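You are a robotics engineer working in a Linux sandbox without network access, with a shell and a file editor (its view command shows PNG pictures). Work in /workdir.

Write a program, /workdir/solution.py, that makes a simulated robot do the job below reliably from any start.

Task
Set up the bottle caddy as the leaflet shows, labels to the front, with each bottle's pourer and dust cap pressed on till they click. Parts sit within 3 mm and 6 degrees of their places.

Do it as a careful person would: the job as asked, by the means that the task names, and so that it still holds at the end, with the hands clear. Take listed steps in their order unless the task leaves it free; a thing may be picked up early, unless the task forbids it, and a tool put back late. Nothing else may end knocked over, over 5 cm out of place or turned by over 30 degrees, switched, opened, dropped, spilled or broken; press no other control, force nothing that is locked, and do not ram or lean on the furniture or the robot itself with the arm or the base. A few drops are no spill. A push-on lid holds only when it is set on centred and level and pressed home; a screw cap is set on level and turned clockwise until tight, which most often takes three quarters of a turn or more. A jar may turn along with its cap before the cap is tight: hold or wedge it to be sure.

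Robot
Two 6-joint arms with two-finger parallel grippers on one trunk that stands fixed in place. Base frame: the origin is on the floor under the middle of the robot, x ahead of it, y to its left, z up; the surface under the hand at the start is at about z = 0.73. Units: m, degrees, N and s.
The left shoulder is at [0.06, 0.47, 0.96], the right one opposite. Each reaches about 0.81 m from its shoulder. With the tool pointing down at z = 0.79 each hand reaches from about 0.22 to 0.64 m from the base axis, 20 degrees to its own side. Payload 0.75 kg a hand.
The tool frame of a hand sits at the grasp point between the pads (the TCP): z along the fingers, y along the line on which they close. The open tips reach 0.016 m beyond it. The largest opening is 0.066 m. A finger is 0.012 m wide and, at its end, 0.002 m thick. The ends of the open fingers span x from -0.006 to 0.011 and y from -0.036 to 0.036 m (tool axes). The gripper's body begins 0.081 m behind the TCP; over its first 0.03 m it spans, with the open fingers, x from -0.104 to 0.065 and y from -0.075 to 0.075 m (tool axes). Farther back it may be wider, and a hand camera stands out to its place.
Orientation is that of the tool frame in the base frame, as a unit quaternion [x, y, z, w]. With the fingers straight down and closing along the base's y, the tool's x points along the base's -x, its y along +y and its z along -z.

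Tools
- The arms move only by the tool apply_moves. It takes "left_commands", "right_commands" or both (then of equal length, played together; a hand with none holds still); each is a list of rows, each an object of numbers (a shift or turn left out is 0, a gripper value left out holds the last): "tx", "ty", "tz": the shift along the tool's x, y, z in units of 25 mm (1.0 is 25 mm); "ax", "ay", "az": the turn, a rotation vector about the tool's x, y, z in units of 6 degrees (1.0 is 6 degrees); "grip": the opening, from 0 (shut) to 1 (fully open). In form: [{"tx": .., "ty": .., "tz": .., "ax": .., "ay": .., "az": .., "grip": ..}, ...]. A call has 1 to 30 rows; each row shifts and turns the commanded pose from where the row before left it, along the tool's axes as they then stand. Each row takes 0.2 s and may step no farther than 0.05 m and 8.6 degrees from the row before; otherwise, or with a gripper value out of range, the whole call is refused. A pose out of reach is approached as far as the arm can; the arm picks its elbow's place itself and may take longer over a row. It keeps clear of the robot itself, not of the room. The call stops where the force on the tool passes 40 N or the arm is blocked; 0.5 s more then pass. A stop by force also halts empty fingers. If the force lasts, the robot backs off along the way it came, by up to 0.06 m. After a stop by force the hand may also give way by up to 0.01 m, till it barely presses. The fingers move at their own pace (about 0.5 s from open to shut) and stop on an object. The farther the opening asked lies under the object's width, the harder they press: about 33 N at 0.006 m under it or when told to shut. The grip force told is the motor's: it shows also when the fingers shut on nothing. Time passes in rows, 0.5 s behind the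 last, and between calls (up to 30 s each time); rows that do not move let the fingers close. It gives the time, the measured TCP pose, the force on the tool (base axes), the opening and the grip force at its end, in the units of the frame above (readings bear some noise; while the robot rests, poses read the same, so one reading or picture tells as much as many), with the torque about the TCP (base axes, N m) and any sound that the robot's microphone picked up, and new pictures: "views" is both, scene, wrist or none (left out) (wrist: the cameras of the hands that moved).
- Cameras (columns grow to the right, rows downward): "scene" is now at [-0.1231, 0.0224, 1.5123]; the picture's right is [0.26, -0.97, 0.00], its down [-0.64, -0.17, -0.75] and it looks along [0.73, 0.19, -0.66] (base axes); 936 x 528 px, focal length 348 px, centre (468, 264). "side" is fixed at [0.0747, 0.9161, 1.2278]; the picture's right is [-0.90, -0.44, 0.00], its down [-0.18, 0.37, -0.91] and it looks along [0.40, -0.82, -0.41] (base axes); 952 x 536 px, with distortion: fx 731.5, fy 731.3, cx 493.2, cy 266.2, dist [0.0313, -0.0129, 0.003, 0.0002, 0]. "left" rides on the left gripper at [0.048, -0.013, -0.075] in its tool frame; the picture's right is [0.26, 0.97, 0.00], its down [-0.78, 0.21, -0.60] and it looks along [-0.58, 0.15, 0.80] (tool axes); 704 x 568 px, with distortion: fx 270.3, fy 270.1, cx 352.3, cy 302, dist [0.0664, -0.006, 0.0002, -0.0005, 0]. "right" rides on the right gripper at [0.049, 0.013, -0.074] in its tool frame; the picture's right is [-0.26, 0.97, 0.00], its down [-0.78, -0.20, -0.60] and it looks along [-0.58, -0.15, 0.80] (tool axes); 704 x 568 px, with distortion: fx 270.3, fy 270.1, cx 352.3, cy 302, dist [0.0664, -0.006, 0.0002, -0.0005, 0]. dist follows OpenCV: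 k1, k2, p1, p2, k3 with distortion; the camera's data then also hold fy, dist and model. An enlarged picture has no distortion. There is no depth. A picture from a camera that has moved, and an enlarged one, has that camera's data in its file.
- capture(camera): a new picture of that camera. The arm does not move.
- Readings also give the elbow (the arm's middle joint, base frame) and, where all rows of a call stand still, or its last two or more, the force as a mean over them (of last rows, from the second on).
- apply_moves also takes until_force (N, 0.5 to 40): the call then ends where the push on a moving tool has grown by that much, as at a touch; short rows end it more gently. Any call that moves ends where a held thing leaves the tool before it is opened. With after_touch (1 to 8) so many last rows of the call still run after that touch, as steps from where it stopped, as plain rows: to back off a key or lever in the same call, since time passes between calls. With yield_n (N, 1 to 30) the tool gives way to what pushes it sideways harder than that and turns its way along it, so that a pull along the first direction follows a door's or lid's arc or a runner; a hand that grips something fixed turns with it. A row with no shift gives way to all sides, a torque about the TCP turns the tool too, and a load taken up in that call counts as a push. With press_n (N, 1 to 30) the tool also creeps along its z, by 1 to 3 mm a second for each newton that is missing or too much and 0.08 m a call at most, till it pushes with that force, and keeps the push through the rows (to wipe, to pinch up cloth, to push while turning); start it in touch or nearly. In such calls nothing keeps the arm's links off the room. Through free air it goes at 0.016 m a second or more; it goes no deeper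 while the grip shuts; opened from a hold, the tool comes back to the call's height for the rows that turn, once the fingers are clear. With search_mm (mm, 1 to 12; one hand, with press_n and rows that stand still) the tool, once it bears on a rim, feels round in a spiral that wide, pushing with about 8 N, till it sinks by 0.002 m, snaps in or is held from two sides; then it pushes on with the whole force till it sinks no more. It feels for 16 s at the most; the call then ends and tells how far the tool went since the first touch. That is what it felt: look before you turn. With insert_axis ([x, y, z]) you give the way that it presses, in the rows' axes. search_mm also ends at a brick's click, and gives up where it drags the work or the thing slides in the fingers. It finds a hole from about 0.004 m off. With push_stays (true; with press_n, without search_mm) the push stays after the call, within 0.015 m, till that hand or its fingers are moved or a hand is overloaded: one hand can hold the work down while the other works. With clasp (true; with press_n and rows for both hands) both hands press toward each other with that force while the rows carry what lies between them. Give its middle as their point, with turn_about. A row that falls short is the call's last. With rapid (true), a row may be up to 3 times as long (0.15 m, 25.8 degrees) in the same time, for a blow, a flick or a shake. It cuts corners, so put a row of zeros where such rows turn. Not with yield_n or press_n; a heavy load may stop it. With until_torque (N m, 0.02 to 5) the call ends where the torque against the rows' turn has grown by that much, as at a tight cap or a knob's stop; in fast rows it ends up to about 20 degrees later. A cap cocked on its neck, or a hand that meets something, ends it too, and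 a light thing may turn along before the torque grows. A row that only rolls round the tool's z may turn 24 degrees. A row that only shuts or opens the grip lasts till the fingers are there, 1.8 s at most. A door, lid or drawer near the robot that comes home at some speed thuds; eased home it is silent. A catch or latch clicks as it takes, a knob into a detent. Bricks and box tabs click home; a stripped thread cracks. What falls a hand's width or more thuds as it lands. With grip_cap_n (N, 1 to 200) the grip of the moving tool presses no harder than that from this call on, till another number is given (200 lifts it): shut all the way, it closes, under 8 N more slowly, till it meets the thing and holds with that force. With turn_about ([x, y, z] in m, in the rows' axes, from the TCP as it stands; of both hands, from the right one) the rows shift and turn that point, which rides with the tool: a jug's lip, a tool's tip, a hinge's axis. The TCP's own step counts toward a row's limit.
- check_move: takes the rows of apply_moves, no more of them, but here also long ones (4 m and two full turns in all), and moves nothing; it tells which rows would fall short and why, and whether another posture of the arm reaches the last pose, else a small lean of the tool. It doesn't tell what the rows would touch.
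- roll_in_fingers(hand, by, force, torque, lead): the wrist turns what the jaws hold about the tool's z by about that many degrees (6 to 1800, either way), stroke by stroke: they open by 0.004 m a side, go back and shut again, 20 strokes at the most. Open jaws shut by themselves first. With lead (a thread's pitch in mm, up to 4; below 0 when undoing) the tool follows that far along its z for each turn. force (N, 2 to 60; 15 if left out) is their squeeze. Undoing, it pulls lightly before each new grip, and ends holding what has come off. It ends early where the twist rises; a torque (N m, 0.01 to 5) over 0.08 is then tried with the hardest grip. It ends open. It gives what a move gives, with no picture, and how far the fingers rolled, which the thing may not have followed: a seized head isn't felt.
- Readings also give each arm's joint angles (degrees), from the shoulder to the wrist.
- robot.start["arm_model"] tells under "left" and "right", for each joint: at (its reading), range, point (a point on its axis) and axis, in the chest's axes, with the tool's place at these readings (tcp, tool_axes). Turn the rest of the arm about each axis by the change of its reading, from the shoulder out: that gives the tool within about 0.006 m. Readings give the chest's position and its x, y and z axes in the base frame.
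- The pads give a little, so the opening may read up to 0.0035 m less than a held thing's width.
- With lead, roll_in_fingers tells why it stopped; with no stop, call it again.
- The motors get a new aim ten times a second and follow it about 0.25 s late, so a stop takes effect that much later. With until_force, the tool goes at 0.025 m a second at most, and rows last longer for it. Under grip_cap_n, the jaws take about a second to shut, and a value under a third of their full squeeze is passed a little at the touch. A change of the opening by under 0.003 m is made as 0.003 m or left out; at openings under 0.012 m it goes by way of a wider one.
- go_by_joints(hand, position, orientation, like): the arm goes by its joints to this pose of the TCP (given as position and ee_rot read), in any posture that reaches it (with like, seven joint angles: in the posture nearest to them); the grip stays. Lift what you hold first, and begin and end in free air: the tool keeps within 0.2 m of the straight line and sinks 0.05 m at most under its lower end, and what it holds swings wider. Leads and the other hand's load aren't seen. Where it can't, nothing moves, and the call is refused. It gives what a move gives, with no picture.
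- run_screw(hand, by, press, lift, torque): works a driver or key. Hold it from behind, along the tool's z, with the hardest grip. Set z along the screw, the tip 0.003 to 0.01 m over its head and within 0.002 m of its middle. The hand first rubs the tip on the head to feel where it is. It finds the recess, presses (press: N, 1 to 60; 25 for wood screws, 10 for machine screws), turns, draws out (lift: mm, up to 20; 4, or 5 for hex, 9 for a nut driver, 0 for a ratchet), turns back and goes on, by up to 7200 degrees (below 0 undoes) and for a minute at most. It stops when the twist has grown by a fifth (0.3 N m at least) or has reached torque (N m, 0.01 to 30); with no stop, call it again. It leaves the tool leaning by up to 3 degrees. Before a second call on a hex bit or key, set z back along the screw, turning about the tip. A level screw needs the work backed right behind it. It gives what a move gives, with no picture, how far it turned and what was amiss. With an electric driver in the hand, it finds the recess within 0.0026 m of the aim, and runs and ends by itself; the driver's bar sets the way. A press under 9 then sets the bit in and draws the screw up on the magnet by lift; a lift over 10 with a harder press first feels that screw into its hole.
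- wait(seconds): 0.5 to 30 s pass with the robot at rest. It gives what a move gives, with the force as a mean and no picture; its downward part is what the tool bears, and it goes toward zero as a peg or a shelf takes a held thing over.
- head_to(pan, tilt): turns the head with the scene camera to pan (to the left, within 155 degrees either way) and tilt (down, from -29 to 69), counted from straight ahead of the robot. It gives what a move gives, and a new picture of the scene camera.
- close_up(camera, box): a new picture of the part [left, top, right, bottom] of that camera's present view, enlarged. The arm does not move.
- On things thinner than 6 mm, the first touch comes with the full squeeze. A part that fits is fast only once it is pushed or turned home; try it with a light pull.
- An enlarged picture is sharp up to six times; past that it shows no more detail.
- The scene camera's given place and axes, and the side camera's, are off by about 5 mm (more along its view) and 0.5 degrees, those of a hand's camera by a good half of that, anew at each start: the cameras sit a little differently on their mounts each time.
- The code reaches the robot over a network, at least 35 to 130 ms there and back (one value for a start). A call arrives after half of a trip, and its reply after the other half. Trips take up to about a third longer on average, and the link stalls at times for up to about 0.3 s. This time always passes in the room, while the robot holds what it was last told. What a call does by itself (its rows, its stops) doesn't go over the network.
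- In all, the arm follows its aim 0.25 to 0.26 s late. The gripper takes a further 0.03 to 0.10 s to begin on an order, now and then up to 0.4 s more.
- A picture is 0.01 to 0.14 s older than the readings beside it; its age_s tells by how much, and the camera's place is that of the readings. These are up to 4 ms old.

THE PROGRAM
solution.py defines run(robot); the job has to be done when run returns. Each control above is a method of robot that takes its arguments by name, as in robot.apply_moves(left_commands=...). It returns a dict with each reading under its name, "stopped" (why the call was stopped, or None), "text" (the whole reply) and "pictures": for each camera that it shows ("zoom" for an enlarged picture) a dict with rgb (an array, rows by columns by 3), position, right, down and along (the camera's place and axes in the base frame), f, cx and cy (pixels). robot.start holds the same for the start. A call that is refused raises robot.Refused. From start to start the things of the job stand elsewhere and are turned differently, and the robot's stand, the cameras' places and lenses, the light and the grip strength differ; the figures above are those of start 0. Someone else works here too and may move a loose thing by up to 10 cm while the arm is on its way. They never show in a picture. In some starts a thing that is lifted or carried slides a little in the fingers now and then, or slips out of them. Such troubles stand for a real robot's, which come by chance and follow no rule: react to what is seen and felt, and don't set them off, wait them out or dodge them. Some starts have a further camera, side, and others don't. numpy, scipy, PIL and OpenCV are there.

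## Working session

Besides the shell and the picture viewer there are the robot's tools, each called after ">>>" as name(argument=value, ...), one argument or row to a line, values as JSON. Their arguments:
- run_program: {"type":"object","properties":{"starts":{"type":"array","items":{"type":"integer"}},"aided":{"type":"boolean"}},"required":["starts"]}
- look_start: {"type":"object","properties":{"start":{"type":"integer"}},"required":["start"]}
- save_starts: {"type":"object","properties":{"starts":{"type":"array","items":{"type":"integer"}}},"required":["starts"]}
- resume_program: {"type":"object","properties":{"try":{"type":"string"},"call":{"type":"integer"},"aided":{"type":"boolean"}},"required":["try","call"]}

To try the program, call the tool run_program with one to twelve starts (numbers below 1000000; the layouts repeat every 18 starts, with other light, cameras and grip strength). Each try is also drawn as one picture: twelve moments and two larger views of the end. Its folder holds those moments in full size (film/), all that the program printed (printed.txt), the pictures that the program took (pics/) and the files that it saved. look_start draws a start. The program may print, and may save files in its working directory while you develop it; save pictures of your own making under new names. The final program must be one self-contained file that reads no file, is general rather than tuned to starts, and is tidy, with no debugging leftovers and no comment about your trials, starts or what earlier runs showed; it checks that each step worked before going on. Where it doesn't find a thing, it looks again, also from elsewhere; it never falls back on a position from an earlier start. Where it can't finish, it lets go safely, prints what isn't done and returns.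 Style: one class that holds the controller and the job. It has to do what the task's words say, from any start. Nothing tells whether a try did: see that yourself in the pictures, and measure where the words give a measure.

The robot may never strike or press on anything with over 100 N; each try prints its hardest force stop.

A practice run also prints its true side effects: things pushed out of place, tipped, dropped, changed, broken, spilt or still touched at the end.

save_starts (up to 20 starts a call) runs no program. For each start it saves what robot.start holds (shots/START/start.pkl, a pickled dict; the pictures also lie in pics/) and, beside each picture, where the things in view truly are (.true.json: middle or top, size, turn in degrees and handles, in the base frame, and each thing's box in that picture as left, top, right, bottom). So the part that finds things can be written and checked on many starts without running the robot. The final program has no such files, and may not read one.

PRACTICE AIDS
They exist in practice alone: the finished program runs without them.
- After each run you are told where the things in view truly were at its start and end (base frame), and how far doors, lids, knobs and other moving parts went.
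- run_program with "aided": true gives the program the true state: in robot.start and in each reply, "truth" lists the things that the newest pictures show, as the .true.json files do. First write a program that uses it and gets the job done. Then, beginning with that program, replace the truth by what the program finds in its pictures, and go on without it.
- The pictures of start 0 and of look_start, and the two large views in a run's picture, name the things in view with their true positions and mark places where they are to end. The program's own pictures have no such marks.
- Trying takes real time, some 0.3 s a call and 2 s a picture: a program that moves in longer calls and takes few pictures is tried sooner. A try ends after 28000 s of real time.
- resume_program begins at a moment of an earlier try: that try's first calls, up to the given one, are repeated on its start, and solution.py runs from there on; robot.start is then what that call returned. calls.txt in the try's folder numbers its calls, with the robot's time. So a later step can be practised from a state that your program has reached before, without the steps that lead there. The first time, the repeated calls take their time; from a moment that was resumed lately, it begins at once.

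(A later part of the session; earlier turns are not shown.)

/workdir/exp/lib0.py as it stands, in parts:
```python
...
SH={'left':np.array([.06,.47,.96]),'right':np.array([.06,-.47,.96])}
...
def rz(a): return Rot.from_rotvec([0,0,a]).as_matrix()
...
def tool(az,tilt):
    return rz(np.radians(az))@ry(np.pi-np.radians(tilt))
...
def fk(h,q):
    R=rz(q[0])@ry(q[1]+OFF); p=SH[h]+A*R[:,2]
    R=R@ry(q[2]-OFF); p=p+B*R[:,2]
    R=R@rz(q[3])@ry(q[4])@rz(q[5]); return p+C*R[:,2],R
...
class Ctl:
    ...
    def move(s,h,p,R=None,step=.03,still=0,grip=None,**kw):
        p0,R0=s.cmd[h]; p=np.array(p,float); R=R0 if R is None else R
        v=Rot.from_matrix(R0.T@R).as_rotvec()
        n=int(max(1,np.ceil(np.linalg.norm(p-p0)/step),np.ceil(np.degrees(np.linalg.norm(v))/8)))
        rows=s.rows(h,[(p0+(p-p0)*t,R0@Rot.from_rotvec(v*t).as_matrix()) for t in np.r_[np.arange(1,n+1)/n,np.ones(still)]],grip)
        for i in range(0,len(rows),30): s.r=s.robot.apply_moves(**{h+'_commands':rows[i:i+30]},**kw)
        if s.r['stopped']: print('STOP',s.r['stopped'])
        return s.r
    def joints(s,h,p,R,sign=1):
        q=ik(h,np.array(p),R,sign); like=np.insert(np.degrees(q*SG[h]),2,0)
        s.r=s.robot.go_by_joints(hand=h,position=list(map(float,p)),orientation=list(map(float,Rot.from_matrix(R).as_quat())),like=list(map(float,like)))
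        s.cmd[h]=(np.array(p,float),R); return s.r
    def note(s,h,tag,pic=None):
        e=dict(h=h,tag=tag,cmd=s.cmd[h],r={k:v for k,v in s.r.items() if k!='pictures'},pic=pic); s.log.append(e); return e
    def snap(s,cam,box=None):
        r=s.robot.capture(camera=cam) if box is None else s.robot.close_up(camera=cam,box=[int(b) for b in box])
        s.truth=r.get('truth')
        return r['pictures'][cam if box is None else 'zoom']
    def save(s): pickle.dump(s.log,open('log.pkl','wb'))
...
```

>>> run_program(
  starts=[11],
)

```text
start 11: the program ran to its end; ended at 345 s after 379 calls; force stops 0; side effects: none; picture: runs/006_start11/film.png
truly, at the start (base frame, m): bottle caddy middle [0.57, 0.028, 0.748], turned -88.0 degrees; square vermouth bottle middle [0.56, 0.382, 0.794], turned -64.0 degrees; square red bitter bottle middle [0.47, 0.304, 0.794], turned -76.0 degrees; square pimento dram bottle middle [0.587, 0.263, 0.794], turned -67.0 degrees; large thimble measure middle [0.468, 0.127, 0.75], turned -91.0 degrees; small thimble measure middle [0.356, 0.185, 0.745], turned -22.0 degrees; green pourer middle [0.512, -0.201, 0.774], turned -90.0 degrees; green dust cap middle [0.698, -0.239, 0.742], turned -109.0 degrees; red pourer middle [0.572, -0.2, 0.774], turned -90.0 degrees; red dust cap middle [0.632, -0.237, 0.742], turned -56.0 degrees; yellow pourer middle [0.452, -0.201, 0.774], turned -90.0 degrees; yellow dust cap middle [0.486, -0.142, 0.742], turned -66.0 degrees; pourer holder middle [0.512, -0.201, 0.742], turned -90.0 degrees; leaflet middle [0.812, 0.131, 0.863], turned -88.0 degrees; kumquat middle [0.445, 0.52, 0.751], turned -90.0 degrees
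truly, at the end (base frame, m): bottle caddy middle [0.57, 0.028, 0.748], turned -88.0 degrees; square vermouth bottle middle [0.56, 0.382, 0.794], turned -64.0 degrees; square red bitter bottle middle [0.47, 0.304, 0.794], turned -76.0 degrees; square pimento dram bottle middle [0.587, 0.263, 0.794], turned -67.0 degrees; large thimble measure middle [0.468, 0.127, 0.75], turned -91.0 degrees; small thimble measure middle [0.356, 0.185, 0.745], turned -22.0 degrees; green pourer middle [0.512, -0.201, 0.774], turned -90.0 degrees; green dust cap middle [0.698, -0.239, 0.742], turned -109.0 degrees; red pourer middle [0.572, -0.2, 0.774], turned -90.0 degrees; red dust cap middle [0.632, -0.237, 0.742], turned -56.0 degrees; yellow pourer middle [0.452, -0.201, 0.774], turned -90.0 degrees; yellow dust cap middle [0.486, -0.142, 0.742], turned -66.0 degrees; pourer holder middle [0.512, -0.201, 0.742], turned -90.0 degrees; green mailer left lid wing middle [0.478, -0.753, 0.731], turned to 0.0 degrees (shut 90.0, open 0.0); leaflet middle [0.812, 0.131, 0.863], turned -88.0 degrees; green mailer left back ear middle [0.391, -0.739, 0.731], turned to 0.0 degrees (shut 90.0, open 0.0)
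truly, parts that move: green mailer left lid wing turns from 90 (shut) to 0 (open) degrees: 0 at the start, 0 to 0 on the way, 0 at the end; green mailer left back ear turns from 90 (shut) to 0 (open) degrees: 0 at the start, 0 to 0 on the way, 0 at the end
0 1 2 2 0 0 0 0 0 0 0 0 -2 -3 -2 -3 -3 -2 -2 -2 -2 -2 -2 -2
   z 0 -5 -5 -8 -11 -12 -15 -14 -16 -31 -34 -34 -38 -44 -44 -49 -50 -50 -50 -61 -56 -56 -57 -57 -58 -65
   q2 0 1 1 2 2 2 2 2 2 3 3 3 3 2 3 2 2 3 3 3 3 3 4 4 4 4
   q3 0 -1 -1 -2 -2 -3 -4 -4 -5 -3 -2 -3 -2 -2 -2 -2 -2 -4 -4 -4 -5 -5 -6 -7 -6 -6
   q5 0 2 2 3 10 10 16 16 23 21 27 27 31 38 39 42 44 51 51 57 59 59 65 65 69 74
joint 4 0.20
   x 0 1 8 8 8 6 6 6 13 17 17 20 28 28 26 24 36 38 38 38 37 37 38 37 37 38
   y 0 0 -2 19 19 36 37 37 38 56 56 57 75 75 89 92 93 109 110 110 127 127 141 141 141 158
   z 0 0 4 3 3 6 6 6 5 8 8 9 11 11 10 6 9 11 11 11 15 15 13 13 13 13
   q2 0 0 0 0 0 0 0 0 1 1 1 1 1 1 1 2 3 3 3 3 3 3 3 3 3 2
   q3 0 0 -1 -1 -1 -1 -1 -1 -3 -3 -3 -3 -3 -3 -3 -4 -4 -4 -4 -4 -4 -4 -4 -4 -4 -4
   q4 0 0 0 6 6 11 12 12 12 17 17 17 23 23 28 29 30 35 35 35 40 40 45 45 45 50
   q5 0 0 -1 -1 -1 -1 -1 -1 -2 -2 -2 -2 -5 -5 -4 -3 -6 -7 -7 -7 -7 -7 -7 -7 -7 -6
   q6 0 0 0 0 0 0 0 0 0 -1 -1 -1 -1 -1 -1 -1 -1 -1 -1 -1 -1 -1 -1 -1 -1 -2
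joint 3 0.10
   x 0 1 11 11 -1 -10 -3 -3 -1 -12 -12 -10 -26 -26 -37 -38 -41 -51 -63 -62 -62 -62 -62 -75 -76 -76
   y 0 1 0 0 -2 1 -2 -2 -1 0 0 0 1 1 0 0 -1 2 0 0 0 0 0 0 0 0
   z 0 1 3 3 -10 -13 -13 -13 -30 -44 -44 -58 -76 -76 -97 -98 -104 -136 -139 -138 -148 -148 -148 -171 -171 -171
   q2 0 0 0 0 0 1 1 1 1 2 2 2 2 2 2 2 2 2 2 2 2 2 2 2 2 2
   q3 0 -1 -1 -1 1 1 1 1 4 4 4 6 9 9 12 12 13 19 19 19 20 20 20 24 24 24
   q5 0 0 -2 -2 -1 2 0 0 -4 0 0 -3 -2 -2 -2 -2 -3 -6 -4 -4 -5 -5 -5 -6 -6 -6
joint 2 0.10
   x 0 -1 4 5 7 7 9 1 1 8 10 15 7 7 16 10 11 9 18 12 12 9 6 6 6 7
   y 0 0 -1 0 0 0 -3 -2 -2 -1 -1 -1 -3 -3 -4 0 0 0 0 0 0 0 -1 -1 -3 -3
   z 0 -2 -1 -14 -14 -14 -39 -55 -55 -65 -80 -78 -118 -118 -113 -145 -145 -163 -158 -182 -182 -193 -201 -201 -228 -228
   q2 0 0 0 2 2 2 4 6 6 7 9 9 12 12 12 15 15 16 16 18 18 19 19 19 21 21
   q3 0 0 0 0 0 0 0 -1 -1 -1 -1 -1 0 0 -1 0 -1 0 -1 0 -1 1 2 2 2 2
   q5 0 0 -2 -2 -2 -2 -3 0 0 -2 -2 -4 -3 -3 -5 -4 -4 -4 -6 -5 -5 -7 -7 -7 -7 -7
joint 1 0.05
   x 0 0 0 0 0 0 0 15 15 15 14 16 16 16 16 16 30 30 29 29 29 27 25 21 21 13
   y 0 0 0 -1 -1 8 8 20 20 20 29 42 42 42 55 55 68 68 75 75 75 81 89 98 98 103
   z 0 -1 -1 -1 -1 -2 -2 -3 -3 -3 -2 -3 -3 -3 -2 -2 2 2 0 0 0 -2 -11 -21 -22 -25
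   q1 0 0 0 0 0 1 1 2 2 2 3 4 4 4 6 6 7 7 7 7 7 8 9 9 9 10
   q2 0 1 1 1 1 1 1 4 4 5 5 5 5 5 5 5 5 5 5 5 5 5 5 5 5 5
   q3 0 0 0 0 0 0 0 -6 -6 -7 -7 -7 -7 -7 -7 -7 -7 -7 -6 -6 -6 -6 -5 -3 -3 -3
   q5 0 0 0 0 0 0 0 2 3 3 3 3 3 3 3 3 -2 -2 -2 -2 -2 -2 -3 -4 -4 -2
```

```bash
cd /workdir; head -c 2200 $(ls -d runs/*/ | tail -1)printed.txt
```

```text
y .25mm
   x 0 0 0 3 8 8 8 8 8 8 8 8 8 10 11 11 11 11 13 13 13 13 13 13 13 16 22 22 22 25 25
   y 0 0 0 2 1 1 1 1 1 1 1 1 1 1 1 1 1 1 8 8 8 8 8 8 8 16 24 24 28 28 28
   z 0 0 0 -10 -10 -9 -9 -9 -9 -9 -10 -10 -10 -5 -5 -5 -5 -5 -4 -4 -4 -4 -4 -4 -4 5 9 9 9 9 9
   q1 0 0 0 0 0 0 0 0 0 0 0 0 0 0 0 0 0 0 1 1 1 1 1 1 1 2 3 3 3 3 3
   q2 0 0 0 2 2 2 2 2 2 2 2 2 2 2 2 2 2 2 2 2 2 2 2 2 2 2 3 3 3 3 3
   q3 0 0 0 -1 -2 -2 -2 -2 -2 -2 -1 -1 -1 -2 -2 -2 -2 -2 -2 -2 -2 -2 -2 -2 -2 -4 -6 -6 -7 -7 -7
   q5 0 0 0 0 -1 -2 -2 -2 -2 -2 -2 -2 -2 -2 -2 -2 -2 -2 -2 -2 -2 -2 -2 -2 -2 -1 0 0 0 0 0
   q6 0 0 0 0 0 0 0 0 0 0 0 0 0 0 0 0 0 0 0 0 0 0 0 0 0 1 2 2 3 3 3
x .25mm
   x 0 0 2 2 6 14 14 25 26 36 36 48 48 48 48 54 55 55 55 61 64 64 64 64 64 64 77 79 79 79 79
   y 0 0 0 0 1 -1 -1 -2 -2 -1 -2 -3 -3 -3 -3 -3 -3 -3 -3 -3 -3 -3 -3 -3 -3 -3 -4 -1 -1 -1 -1
   z 0 0 1 1 4 6 6 3 3 6 3 -2 -2 -2 -2 -8 -7 -7 -7 -1 -2 -2 -2 -2 -2 -2 -8 -2 -2 -2 -7
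   q2 0 0 1 1 1 2 2 4 4 7 7 10 10 10 10 12 12 12 12 14 14 14 14 14 14 14 17 17 17 17 18
   q3 0 0 0 0 -1 -3 -3 -6 -6 -12 -12 -15 -15 -15 -15 -18 -18 -18 -18 -22 -23 -23 -23 -23 -23 -23 -27 -29 -29 -29 -29
   q5 0 0 -1 -1 -1 -1 -1 -1 -1 2 2 3 3 3 3 4 4 4 4 6 6 6 6 6 6 6 7 8 8 8 8
z -.25
   x 0 1 4 8 11 11 11 11 11 11 14 17 17 18 18 18 18 28 29 29 25 24 24 24 21 21 21 21 23 23 24
   y 0 0 0 -4 -4 -4 -4 -4 -4 -4 -2 -2 -2 -2 -2 -2 -2 -2 -3 -3 -6 -6 -6 -6 -3 -3 -3 -3 -3 -3 -3
   z 0 0 1 2 3 3 3 3 3 3 4 4 4 4 4 4 4 -2 -2 -2 -19 -21 -21 -22 -29 -29 -30 -30 -30 -30 -32
   q3 0 0 0 -1 0 0 0 0 0 0 0 0 0 0 0 0 0 -1 -1 -1 2 3 3 3 4 4 4 4 4 4 5
   q5 0 0 -1 -2 -3 -3 -3 -3 -3 -3 -4 -5 -5 -5 -5 -5 -5 -8 -8 -8 -10 -10 -10 -10 -12 -12 -12 -12 -12 -12 -14
roll .1
   x 0 0 8 13 13 13 13 13 13 13 13 13 13 13 13 13 12 23 23 23 23 24 24 14 13 13 13 9 9 9 9
   y 0 0 -2 -2 -2 -2 -2 -2 -2 -2 -2 -2 -2 -2 -2 -2 -2 -1 -1 -1 -1 -2 -2 -2 -2 -2 -2 -5 -5 -5 -5
   z 0 0 2 4 4 4 4 4 4 4 4 4 -2 3 3 3 5 11 11 11 11 11 11 -6 -8 -8 -8 -9 -9 -9 -9
   q2 0 0 0 0 0 0 0 0 0 0 0 0 1 2 2 2 2 2 2 2 2 2 2 2 2 2 2 2 2 2 2
   q3 0 0 0 0 0 0 0 0 0 0 0 0 -1 -4 -4 -4 -5 -5 -5 -5 -5 -5 -5 -3 -2 -2 -2 -2 -2 -2 -2
   q5 0 0 -2 -4 -4 -4 -4 -4 -4 -4 -4 -4 -3 1 1 1 2 -2 -2 -2 -2 -2 -2 -2 -2 -2 -2 -1 -1 -1
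```

```bash
cd /workdir; tail -c +2200 runs/006_start11/printed.txt | head -36
```

```text
1 -1
   q6 0 0 2 2 2 5 5 7 8 8 10 10 10 13 13 13 13 15 18 18 18 21 21 25 25 25 25 29 29 29 29
pitch .1
   x 0 0 0 0 10 10 11 11 10 5 4 4 4 4 4 7 7 7 7 7 7 -3 -3 -3 7 7 8 21 14 13 15
   y 0 0 0 0 1 1 1 1 2 0 0 0 0 0 0 0 0 0 0 0 0 1 1 1 1 1 3 2 0 0 1
   z 0 0 0 0 5 5 5 5 5 1 1 1 1 1 1 0 1 1 1 1 1 -2 -2 -2 1 0 -5 2 -1 0 4
   q2 0 0 0 0 3 3 4 4 3 6 7 7 7 7 7 12 12 12 12 12 12 16 16 16 18 18 20 23 26 27 27
   q3 0 0 0 0 -8 -8 -8 -8 -8 -13 -14 -14 -14 -14 -14 -25 -25 -25 -25 -25 -25 -31 -31 -31 -37 -37 -39 -45 -52 -53 -54
   q5 0 0 0 0 5 5 5 5 5 14 14 14 14 14 14 25 26 26 26 26 26 35 35 35 38 38 40 43 52 53 55
roll .35
   x 0 0 0 0 0 0 8 20 19 31 31 31 31 31 32 32 32 32 32 32 32
   y 0 0 0 0 0 0 -3 -2 -3 -1 -2 -2 -3 -3 -4 -4 -5 -5 -5 -5 3
   z 0 0 1 1 1 1 2 6 11 19 19 19 19 19 19 19 19 19 19 19 19
   q2 0 0 0 0 0 0 1 2 2 2 2 2 2 2 2 2 2 2 2 2 2
   q3 0 0 0 0 0 0 -2 -4 -6 -7 -6 -6 -6 -6 -7 -7 -7 -7 -7 -7 -7
   q4 0 0 0 0 0 0 0 0 0 0 0 -1 -1 -1 -1 -1 -1 -1 -2 -2 1
   q5 0 0 0 0 0 0 0 -2 1 -2 -3 -3 -3 -3 -3 -3 -3 -3 -3 -3 -3
   q6 0 0 3 7 10 12 16 20 25 28 32 35 39 43 47 50 54 58 62 65 66
y 1mm
   x 0 0 0 12 12 14 14 14 13 13 14 14 13 13 13 13 10 13 13 13 12
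   y 0 2 2 10 19 33 38 43 62 62 76 78 94 100 107 117 126 146 153 161 177
   z 0 -6 -6 -2 -3 -5 -5 -4 -2 -2 -2 -2 -1 -3 -4 -4 -3 9 7 9 7
   q1 0 0 0 1 1 3 4 4 6 6 8 8 10 10 11 12 13 15 16 17 19
   q2 0 1 1 3 3 3 3 3 3 3 3 3 3 3 3 3 3 3 3 3 3
   q3 0 -1 -1 -4 -4 -4 -4 -4 -4 -4 -4 -4 -4 -5 -5 -5 -4 -6 -6 -6 -7
   q4 0 0 0 -1 -1 -2 -2 -2 -3 -3 -4 -4 -4 -4 -5 -5 -5 -6 -6 -7 -7
   q5 0 0 0 0 0 0 0 0 0 0 0 0 0 0 0 0 1 2 2 2 2
   q6 0 0 0 0 1 3 4 5 6 6 8 8 10 11 12 13 13 16 17 18 20
joint 5 0.10
   x 0 1 1 6 6 6 5 -5 -4 -4 -5 -5 -19 -18 -18 -18 -15 -15 -36 -36 -36 -36 -36 -36 -54 -54
   z 0 0 0 3 3 3 3 -2 -1 -8 -8 -8 -12 -17 -17 -16 -16 -16 -18 -17 -17 -17 -17 -17 -20 -20
   q2 0 0 0 0 0 0 0 2 3 3 3 3 3 4 4 4 4 4 4 5 5 5 5 5 5 5
   q3 0 0 0 0 0 0 0 -5 -5 -4 -4 -4 -5 -5 -5 -6 -6 -6 -7 -8 -8 -8 -8 -8 -9 -9
   q5 0 -1 -1 -2 -2 -2 -2 7 7 5 5 5 12 12 12 12 12 12 19 19 19 19 19 19 26 26
joint 5 0.30
   x 0 -2 -2 -3 -24 -22 -40 -40 -59 -60 -79 -79 -93 -118 -118 -131 -136 -156 -155 -176 -177 -177 -194 -193 -209 -224
```

```bash
cd /workdir; cat >> exp/lib0.py <<'E'
MOUNT={'left':(np.array([.048,-.013,-.075]),np.array([-.58,.15,.8])),'right':(np.array([.049,.013,-.074]),np.array([-.58,-.15,.8]))}
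def pix(pic,P):
    P=np.array(P)-pic['position']; return pic['cx']+pic['f']*(P@pic['right'])/(P@pic['along']), pic['cy']+pic['f']*(P@pic['down'])/(P@pic['along'])
def boxat(pic,P,half):
    u,v=pix(pic,P); H,W=pic['rgb'].shape[:2]; hv=half*H/W; u=np.clip(u,half,W-half); v=np.clip(v,hv,H-hv); return [u-half,v-hv,u+half,v+hv]
E
cat > exp/e4.py <<'E'
def run(robot):
    c=Ctl(robot); rng=np.random.default_rng(2)
    park={h:([.22,SH[h][1]*1.25,1.03],tool(np.sign(SH[h][1])*35,0)) for h in SH}
    for h in SH: c.joints(h,*park[h])
    c.r=robot.head_to(pan=0,tilt=50); pic=c.r['pictures']['scene']; c.note('left','scene',pic); T={t['name']:t for t in c.r['truth']}
    for P,half in[([.6,.3,.8],150),([.6,-.3,.8],150),([.7,0,.85],150),([.5,.3,.78],120),([.5,0,.75],120),([.5,-.27,.75],120)]: c.note('left','scenez',c.snap('scene',boxat(pic,P,half)))
    for h in SH:
        sg=1 if h=='left' else -1; n=0
        while n<36:
            q=np.radians([-sg*rng.uniform(10,65),rng.uniform(-20,55),rng.uniform(35,135),rng.uniform(-70,70),rng.uniform(-50,110),rng.uniform(-165,165)])
            p,R=fk(h,q); cam=p+R@MOUNT[h][0]; look=R@MOUNT[h][1]; to=np.array([.7,0,.82])-cam; to/=np.linalg.norm(to)
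            if not(.95<p[2]<1.1) or p[0]>.56 or p[0]<.2 or abs(q[4])<.2 or R[2,2]>-.4 or to@(look+R[:,2])/1.9<.8: continue
            if n%5==0 and q[4]>0: continue
            try: c.joints(h,p,R,np.sign(q[4]))
            except robot.Refused as e: print('refused',e); continue
            c.move(h,p,still=1)
            c.note(h,'rand',c.snap(h)); n+=1
        c.joints(h,*park[h])
    if abs(T['bottle caddy']['centre'][0]-.513)<.003:
        for h,names in(('left',['square red bitter bottle','square pimento dram bottle','square vermouth bottle','large thimble measure']),('right',['small thimble measure','yellow pourer','red dust cap','yellow dust cap'])):
            for nme in names:
                P=np.array(T[nme]['centre']); a0=np.degrees(np.arctan2(*(P-SH[h])[1::-1])); top=P*[1,1,0]+[0,0,T[nme]['foot_top_z'][1]]
                for az,tilt,roll in[(0,0,0),(0,45,0),(35,35,0),(0,0,100),(0,0,-100)]:
                    R=tool(a0+az,tilt)@rz(np.radians(roll)); p=top+[0,0,.07]-.03*R[:,2]
                    try: c.joints(h,p+[0,0,.08],R); c.move(h,p,R,still=1)
                    except Exception as e: print('refused',nme,az,tilt,roll,str(e)[:50]); continue
                    w=c.snap(h); c.note(h,'near',w); c.note(h,'zoom:'+nme,c.snap(h,boxat(w,P+[0,0,.01],150 if 'bottle' in nme else 75))); c.move(h,p+[0,0,.08])
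            c.joints(h,*park[h])
        for h,o in(('left','right'),('right','left')):
            sg=1 if h=='left' else -1
            c.joints(o,[.33,-sg*.13,1.08],tool(sg*90,54)) ; c.move(o,c.cmd[o][0])
            for roll,g in[(0,1),(45,1),(90,1),(135,1),(-45,1),(-90,1),(-135,1),(90,0),(-90,.4)][:9 if h=='left' else 3]:
                try: c.joints(h,[.33,sg*.1,.97],tool(roll,0))
                except robot.Refused as e: print(roll,e); continue
                c.move(h,c.cmd[h][0],grip=g,still=4); c.note(o,'hand',c.snap(o))
            c.joints(h,*park[h]); c.joints(o,*park[o])
    c.save()
E
cat exp/lib0.py exp/e4.py > solution.py
```

```text
(no output)
```

>>> run_program(
  starts=[3,8,12],
  aided=true,
)

```text
start 3: the program ran to its end; ended at 518 s after 458 calls; force stops 0; side effects: none; picture: runs/007_start3/film.png
truly, at the start (base frame, m): bottle caddy middle [0.513, 0.041, 0.748], turned -94.0 degrees; square vermouth bottle middle [0.51, 0.39, 0.794], turned -129.0 degrees; square red bitter bottle middle [0.49, 0.291, 0.794], turned -96.0 degrees; square pimento dram bottle middle [0.58, 0.307, 0.794], turned -112.0 degrees; large thimble measure middle [0.339, 0.146, 0.75], turned 175.0 degrees; small thimble measure middle [0.391, -0.05, 0.745], turned -131.0 degrees; green pourer middle [0.483, -0.166, 0.774], turned -88.0 degrees; green dust cap middle [0.63, -0.219, 0.737], turned -169.0 degrees; red pourer middle [0.543, -0.164, 0.774], turned -88.0 degrees; red dust cap middle [0.354, -0.214, 0.742], turned -107.0 degrees; yellow pourer middle [0.423, -0.169, 0.774], turned -88.0 degrees; yellow dust cap middle [0.469, -0.251, 0.737], turned 106.0 degrees; pourer holder middle [0.483, -0.166, 0.742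], turned -88.0 degrees
truly, at the end (base frame, m): bottle caddy middle [0.513, 0.041, 0.748], turned -94.0 degrees; square vermouth bottle middle [0.51, 0.39, 0.794], turned -129.0 degrees; square red bitter bottle middle [0.49, 0.291, 0.794], turned -96.0 degrees; square pimento dram bottle middle [0.58, 0.307, 0.794], turned -112.0 degrees; large thimble measure middle [0.339, 0.146, 0.75], turned 175.0 degrees; small thimble measure middle [0.391, -0.05, 0.745], turned -131.0 degrees; green pourer middle [0.483, -0.166, 0.774], turned -88.0 degrees; green dust cap middle [0.63, -0.219, 0.737], turned -169.0 degrees; red pourer middle [0.543, -0.164, 0.774], turned -88.0 degrees; red dust cap middle [0.354, -0.214, 0.742], turned -107.0 degrees; yellow pourer middle [0.423, -0.169, 0.774], turned -88.0 degrees; yellow dust cap middle [0.469, -0.251, 0.737], turned 106.0 degrees; green mailer left inner wall middle [0.255, -0.673, 0.731], turned to 0.0 degrees (shut 90.0, open 0.0); green mailer left wall top middle [0.255, -0.703, 0.731], turned to 0.0 degrees (shut 90.0, open 0.0); cherry pick middle [0.395, 0.589, 0.753], turned -90.0 degrees; green mailer left outer wall middle [0.255, -0.734, 0.731], turned to -0.0 degrees (shut 90.0, open 0.0)
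truly, parts that move: green mailer left inner wall turns from 90 (shut) to 0 (open) degrees: 0 at the start, 0 to 0 on the way, 0 at the end; green mailer left wall top turns from 90 (shut) to 0 (open) degrees: 0 at the start, 0 to 0 on the way, 0 at the end; green mailer left outer wall turns from 90 (shut) to 0 (open) degrees: -0 at the start, -0 to -0 on the way, -0 at the end; green mailer left front ear turns from 90 (shut) to 0 (open) degrees: -0 at the start, -0 to -0 on the way, -0 at the end
refused square pimento dram bottle 0 0 0 unsupported operand type(s) for *: 'NoneType' and 
refused square pimento dram bottle 0 0 100 unsupported operand type(s) for *: 'NoneType' and 
refused square pimento dram bottle 0 0 -100 unsupported operand type(s) for *: 'NoneType' and

start 8: the program ran to its end; ended at 257 s after 227 calls; force stops 0; side effects: none; picture: runs/007_start8/film.png
truly, at the start (base frame, m): bottle caddy middle [0.561, -0.031, 0.748], turned -88.0 degrees; square vermouth bottle middle [0.659, 0.247, 0.794], turned 148.0 degrees; square red bitter bottle middle [0.408, 0.071, 0.794], turned 134.0 degrees; square pimento dram bottle middle [0.562, 0.215, 0.794], turned -129.0 degrees; large thimble measure middle [0.316, 0.029, 0.75], turned 31.0 degrees; small thimble measure middle [0.316, -0.12, 0.745], turned -138.0 degrees; green pourer middle [0.527, -0.266, 0.774], turned -102.0 degrees; green dust cap middle [0.591, -0.397, 0.742], turned -65.0 degrees; red pourer middle [0.585, -0.278, 0.774], turned -102.0 degrees; red dust cap middle [0.471, -0.354, 0.742], turned -83.0 degrees; yellow pourer middle [0.468, -0.253, 0.774], turned -102.0 degrees; yellow dust cap middle [0.397, -0.339, 0.742], turned -53.0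 degrees; pourer holder middle [0.527, -0.266, 0.742], turned -102.0 degrees; leaflet middle [0.757, -0.144, 0.863], turned -96.0 degrees
truly, at the end (base frame, m): bottle caddy middle [0.561, -0.031, 0.748], turned -88.0 degrees; square vermouth bottle middle [0.659, 0.247, 0.794], turned 148.0 degrees; square red bitter bottle middle [0.408, 0.071, 0.794], turned 134.0 degrees; square pimento dram bottle middle [0.562, 0.215, 0.794], turned -129.0 degrees; large thimble measure middle [0.316, 0.029, 0.75], turned 31.0 degrees; small thimble measure middle [0.316, -0.12, 0.745], turned -138.0 degrees; green pourer middle [0.527, -0.266, 0.774], turned -102.0 degrees; green dust cap middle [0.591, -0.397, 0.742], turned -65.0 degrees; red pourer middle [0.585, -0.278, 0.774], turned -102.0 degrees; red dust cap middle [0.471, -0.354, 0.742], turned -83.0 degrees; yellow pourer middle [0.468, -0.253, 0.774], turned -102.0 degrees; yellow dust cap middle [0.397, -0.339, 0.742], turned -53.0 degrees; cherry pick middle [0.395, 0.489, 0.753], turned -90.0 degrees; green mailer left inner wall middle [0.255, -0.773, 0.731], turned to 0.0 degrees (shut 90.0, open 0.0); garnish rest middle [0.395, 0.465, 0.743], turned -90.0 degrees; kumquat middle [0.395, 0.42, 0.751], turned -90.0 degrees
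truly, parts that move: green mailer left inner wall turns from 90 (shut) to 0 (open) degrees: 0 at the start, 0 to 0 on the way, 0 at the end; green mailer left wall top turns from 90 (shut) to 0 (open) degrees: 0 at the start, 0 to 0 on the way, 0 at the end; green mailer left outer wall turns from 90 (shut) to 0 (open) degrees: -0 at the start, -0 to -0 on the way, -0 at the end; green mailer left front ear turns from 90 (shut) to 0 (open) degrees: -0 at the start, -0 to -0 on the way, -0 at the end

start 12: the program ran to its end; ended at 260 s after 227 calls; force stops 0; side effects: none; picture: runs/007_start12/film.png
truly, at the start (base frame, m): bottle caddy middle [0.53, 0.036, 0.748], turned 77.0 degrees; square vermouth bottle middle [0.664, 0.38, 0.794], turned -19.0 degrees; square red bitter bottle middle [0.468, 0.319, 0.794], turned 37.0 degrees; square pimento dram bottle middle [0.558, 0.326, 0.794], turned -64.0 degrees; large thimble measure middle [0.398, 0.095, 0.75], turned -86.0 degrees; small thimble measure middle [0.305, 0.291, 0.745], turned -73.0 degrees; green pourer middle [0.458, -0.207, 0.774], turned -84.0 degrees; green dust cap middle [0.607, -0.215, 0.742], turned -82.0 degrees; red pourer middle [0.517, -0.201, 0.774], turned -84.0 degrees; red dust cap middle [0.42, -0.277, 0.737], turned -61.0 degrees; yellow pourer middle [0.398, -0.213, 0.774], turned -84.0 degrees; yellow dust cap middle [0.576, -0.281, 0.737], turned -103.0 degrees; pourer holder middle [0.458, -0.207, 0.742], turned -84.0 degrees
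truly, at the end (base frame, m): bottle caddy middle [0.53, 0.036, 0.748], turned 77.0 degrees; square vermouth bottle middle [0.664, 0.38, 0.794], turned -19.0 degrees; square red bitter bottle middle [0.468, 0.319, 0.794], turned 37.0 degrees; square pimento dram bottle middle [0.558, 0.326, 0.794], turned -64.0 degrees; large thimble measure middle [0.398, 0.095, 0.75], turned -86.0 degrees; small thimble measure middle [0.305, 0.291, 0.745], turned -73.0 degrees; green pourer middle [0.458, -0.207, 0.774], turned -84.0 degrees; green dust cap middle [0.607, -0.215, 0.742], turned -82.0 degrees; red pourer middle [0.517, -0.201, 0.774], turned -84.0 degrees; red dust cap middle [0.42, -0.277, 0.737], turned -61.0 degrees; yellow pourer middle [0.398, -0.213, 0.774], turned -84.0 degrees; yellow dust cap middle [0.576, -0.281, 0.737], turned -103.0 degrees; green mailer left inner wall middle [0.255, -0.673, 0.731], turned to 0.0 degrees (shut 90.0, open 0.0); cherry pick middle [0.395, 0.589, 0.753], turned -90.0 degrees; green mailer left wall top middle [0.255, -0.703, 0.731], turned to 0.0 degrees (shut 90.0, open 0.0); kumquat middle [0.395, 0.52, 0.751], turned -90.0 degrees
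truly, parts that move: green mailer left inner wall turns from 90 (shut) to 0 (open) degrees: 0 at the start, 0 to 0 on the way, 0 at the end; green mailer left wall top turns from 90 (shut) to 0 (open) degrees: 0 at the start, 0 to 0 on the way, 0 at the end; green mailer left outer wall turns from 90 (shut) to 0 (open) degrees: -0 at the start, -0 to -0 on the way, -0 at the end; green mailer left front ear turns from 90 (shut) to 0 (open) degrees: -0 at the start, -0 to -0 on the way, -0 at the end
```

```bash
cd /workdir; ls; ls exp src runs; cat exp/lib0.py
```

```text
exp
mont.py
pics
runs
shots
solution.py
src
start0
summ.py
tr.py
u.py
v
exp:
e1.py
e2.py
e3.py
e4.py
fit0.py
k1.py
k2.py
k3.py
lib0.py
sfm.py

runs:
002_start1
004_start23
004_start5
005_start11
006_start11
007_start12
007_start3
007_start8

src:
a_geometry.py
b_shapes.py
import numpy as np, pickle
from scipy.spatial.transform import Rotation as Rot
SH={'left':np.array([.06,.47,.96]),'right':np.array([.06,-.47,.96])}
A,B,C=0.305853,0.3,0.19974
OFF=np.arctan2(.05955,.3)
def rz(a): return Rot.from_rotvec([0,0,a]).as_matrix()
def ry(a): return Rot.from_rotvec([0,a,0]).as_matrix()
def tool(az,tilt):
    return rz(np.radians(az))@ry(np.pi-np.radians(tilt))
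SG={'left':np.array([-1,1,1,-1,1,-1.]),'right':np.ones(6)}
def fk(h,q):
    R=rz(q[0])@ry(q[1]+OFF); p=SH[h]+A*R[:,2]
    R=R@ry(q[2]-OFF); p=p+B*R[:,2]
    R=R@rz(q[3])@ry(q[4])@rz(q[5]); return p+C*R[:,2],R
def ik(h,p,R,sign=1):
    w=p-C*R[:,2]-SH[h]; d=np.linalg.norm(w)
    if d>A+B-1e-4: return None
    q1=np.arctan2(w[1],w[0]); bend=np.arccos((d*d-A*A-B*B)/(2*A*B))
    up=np.arctan2(np.hypot(w[0],w[1]),w[2])-np.arctan2(B*np.sin(bend),A+B*np.cos(bend))
    M=(rz(q1)@ry(up+bend)).T@R
    q5=sign*np.arccos(np.clip(M[2,2],-1,1))
    return np.array([q1,up-OFF,bend+OFF,np.arctan2(sign*M[1,2],sign*M[0,2]),q5,np.arctan2(sign*M[2,1],-sign*M[2,0])])
def qread(r,h): return np.radians(np.delete(r[h+'_joint angles'],2))*SG[h]
def pose(r,h): return np.array(r[h+'_position']),Rot.from_quat(r[h+'_ee_rot']).as_matrix()
class Ctl:
    def __init__(s,robot):
        s.robot=robot; s.r=robot.start; s.cmd={h:pose(s.r,h) for h in SH}; s.log=[]
    def rows(s,h,poses,grip=None):
        out=[];p0,R0=s.cmd[h]
        for p,R in poses:
            d=R0.T@(p-p0)/.025; a=np.degrees(Rot.from_matrix(R0.T@R).as_rotvec())/6
            out.append(dict(zip(('tx','ty','tz','ax','ay','az'),map(float,[*d,*a])))); p0,R0=p,R
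            if grip is not None: out[-1]['grip']=grip
        s.cmd[h]=(p0,R0); return out
    def move(s,h,p,R=None,step=.03,still=0,grip=None,**kw):
        p0,R0=s.cmd[h]; p=np.array(p,float); R=R0 if R is None else R
        v=Rot.from_matrix(R0.T@R).as_rotvec()
        n=int(max(1,np.ceil(np.linalg.norm(p-p0)/step),np.ceil(np.degrees(np.linalg.norm(v))/8)))
        rows=s.rows(h,[(p0+(p-p0)*t,R0@Rot.from_rotvec(v*t).as_matrix()) for t in np.r_[np.arange(1,n+1)/n,np.ones(still)]],grip)
        for i in range(0,len(rows),30): s.r=s.robot.apply_moves(**{h+'_commands':rows[i:i+30]},**kw)
        if s.r['stopped']: print('STOP',s.r['stopped'])
        return s.r
    def joints(s,h,p,R,sign=1):
        q=ik(h,np.array(p),R,sign); like=np.insert(np.degrees(q*SG[h]),2,0)
        s.r=s.robot.go_by_joints(hand=h,position=list(map(float,p)),orientation=list(map(float,Rot.from_matrix(R).as_quat())),like=list(map(float,like)))
        s.cmd[h]=(np.array(p,float),R); return s.r
    def note(s,h,tag,pic=None):
        e=dict(h=h,tag=tag,cmd=s.cmd[h],r={k:v for k,v in s.r.items() if k!='pictures'},pic=pic); s.log.append(e); return e
    def snap(s,cam,box=None):
        r=s.robot.capture(camera=cam) if box is None else s.robot.close_up(camera=cam,box=[int(b) for b in box])
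        s.truth=r.get('truth')
        return r['pictures'][cam if box is None else 'zoom']
    def save(s): pickle.dump(s.log,open('log.pkl','wb'))
def chain(h,q):
    S=SH[h]; R1=rz(q[0]); R2=R1@ry(q[1]+OFF); E=S+A*R2[:,2]; R3=R2@ry(q[2]-OFF); W=E+B*R3[:,2]
    R4=R3@rz(q[3]); R5=R4@ry(q[4])
    return np.array([S,S,E,W,W,W]),np.array([[0,0,1],R1[:,1],R1[:,1],R3[:,2],R4[:,1],R5[:,2]])
def jac(h,q):
    P,Ax=chain(h,q); return np.vstack([np.cross(Ax,fk(h,q)[0]-P).T,Ax.T])
def qfine(r,h):
    q=qread(r,h); p,R=fk(h,q); p1,R1=pose(r,h); w=1/np.r_[[1e-4]*3,[1e-3]*3]
    J=jac(h,q)*w[:,None]; e=np.r_[p1-p,Rot.from_matrix(R1@R.T).as_rotvec()]*w
    return q+np.linalg.solve(J.T@J+np.eye(6)/6e-4**2,J.T@e)
def jmove(c,qs,**kw):
    c.r=c.robot.apply_moves(**{h+'_commands':c.rows(h,[fk(h,x) for x in qs[h]]) for h in qs},**kw)
    if c.r['stopped']: print('STOP',c.r['stopped'])
MOUNT={'left':(np.array([.048,-.013,-.075]),np.array([-.58,.15,.8])),'right':(np.array([.049,.013,-.074]),np.array([-.58,-.15,.8]))}
def pix(pic,P):
    P=np.array(P)-pic['position']; return pic['cx']+pic['f']*(P@pic['right'])/(P@pic['along']), pic['cy']+pic['f']*(P@pic['down'])/(P@pic['along'])
def boxat(pic,P,half):
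    u,v=pix(pic,P); H,W=pic['rgb'].shape[:2]; hv=half*H/W; u=np.clip(u,half,W-half); v=np.clip(v,hv,H-hv); return [u-half,v-hv,u+half,v+hv]
```

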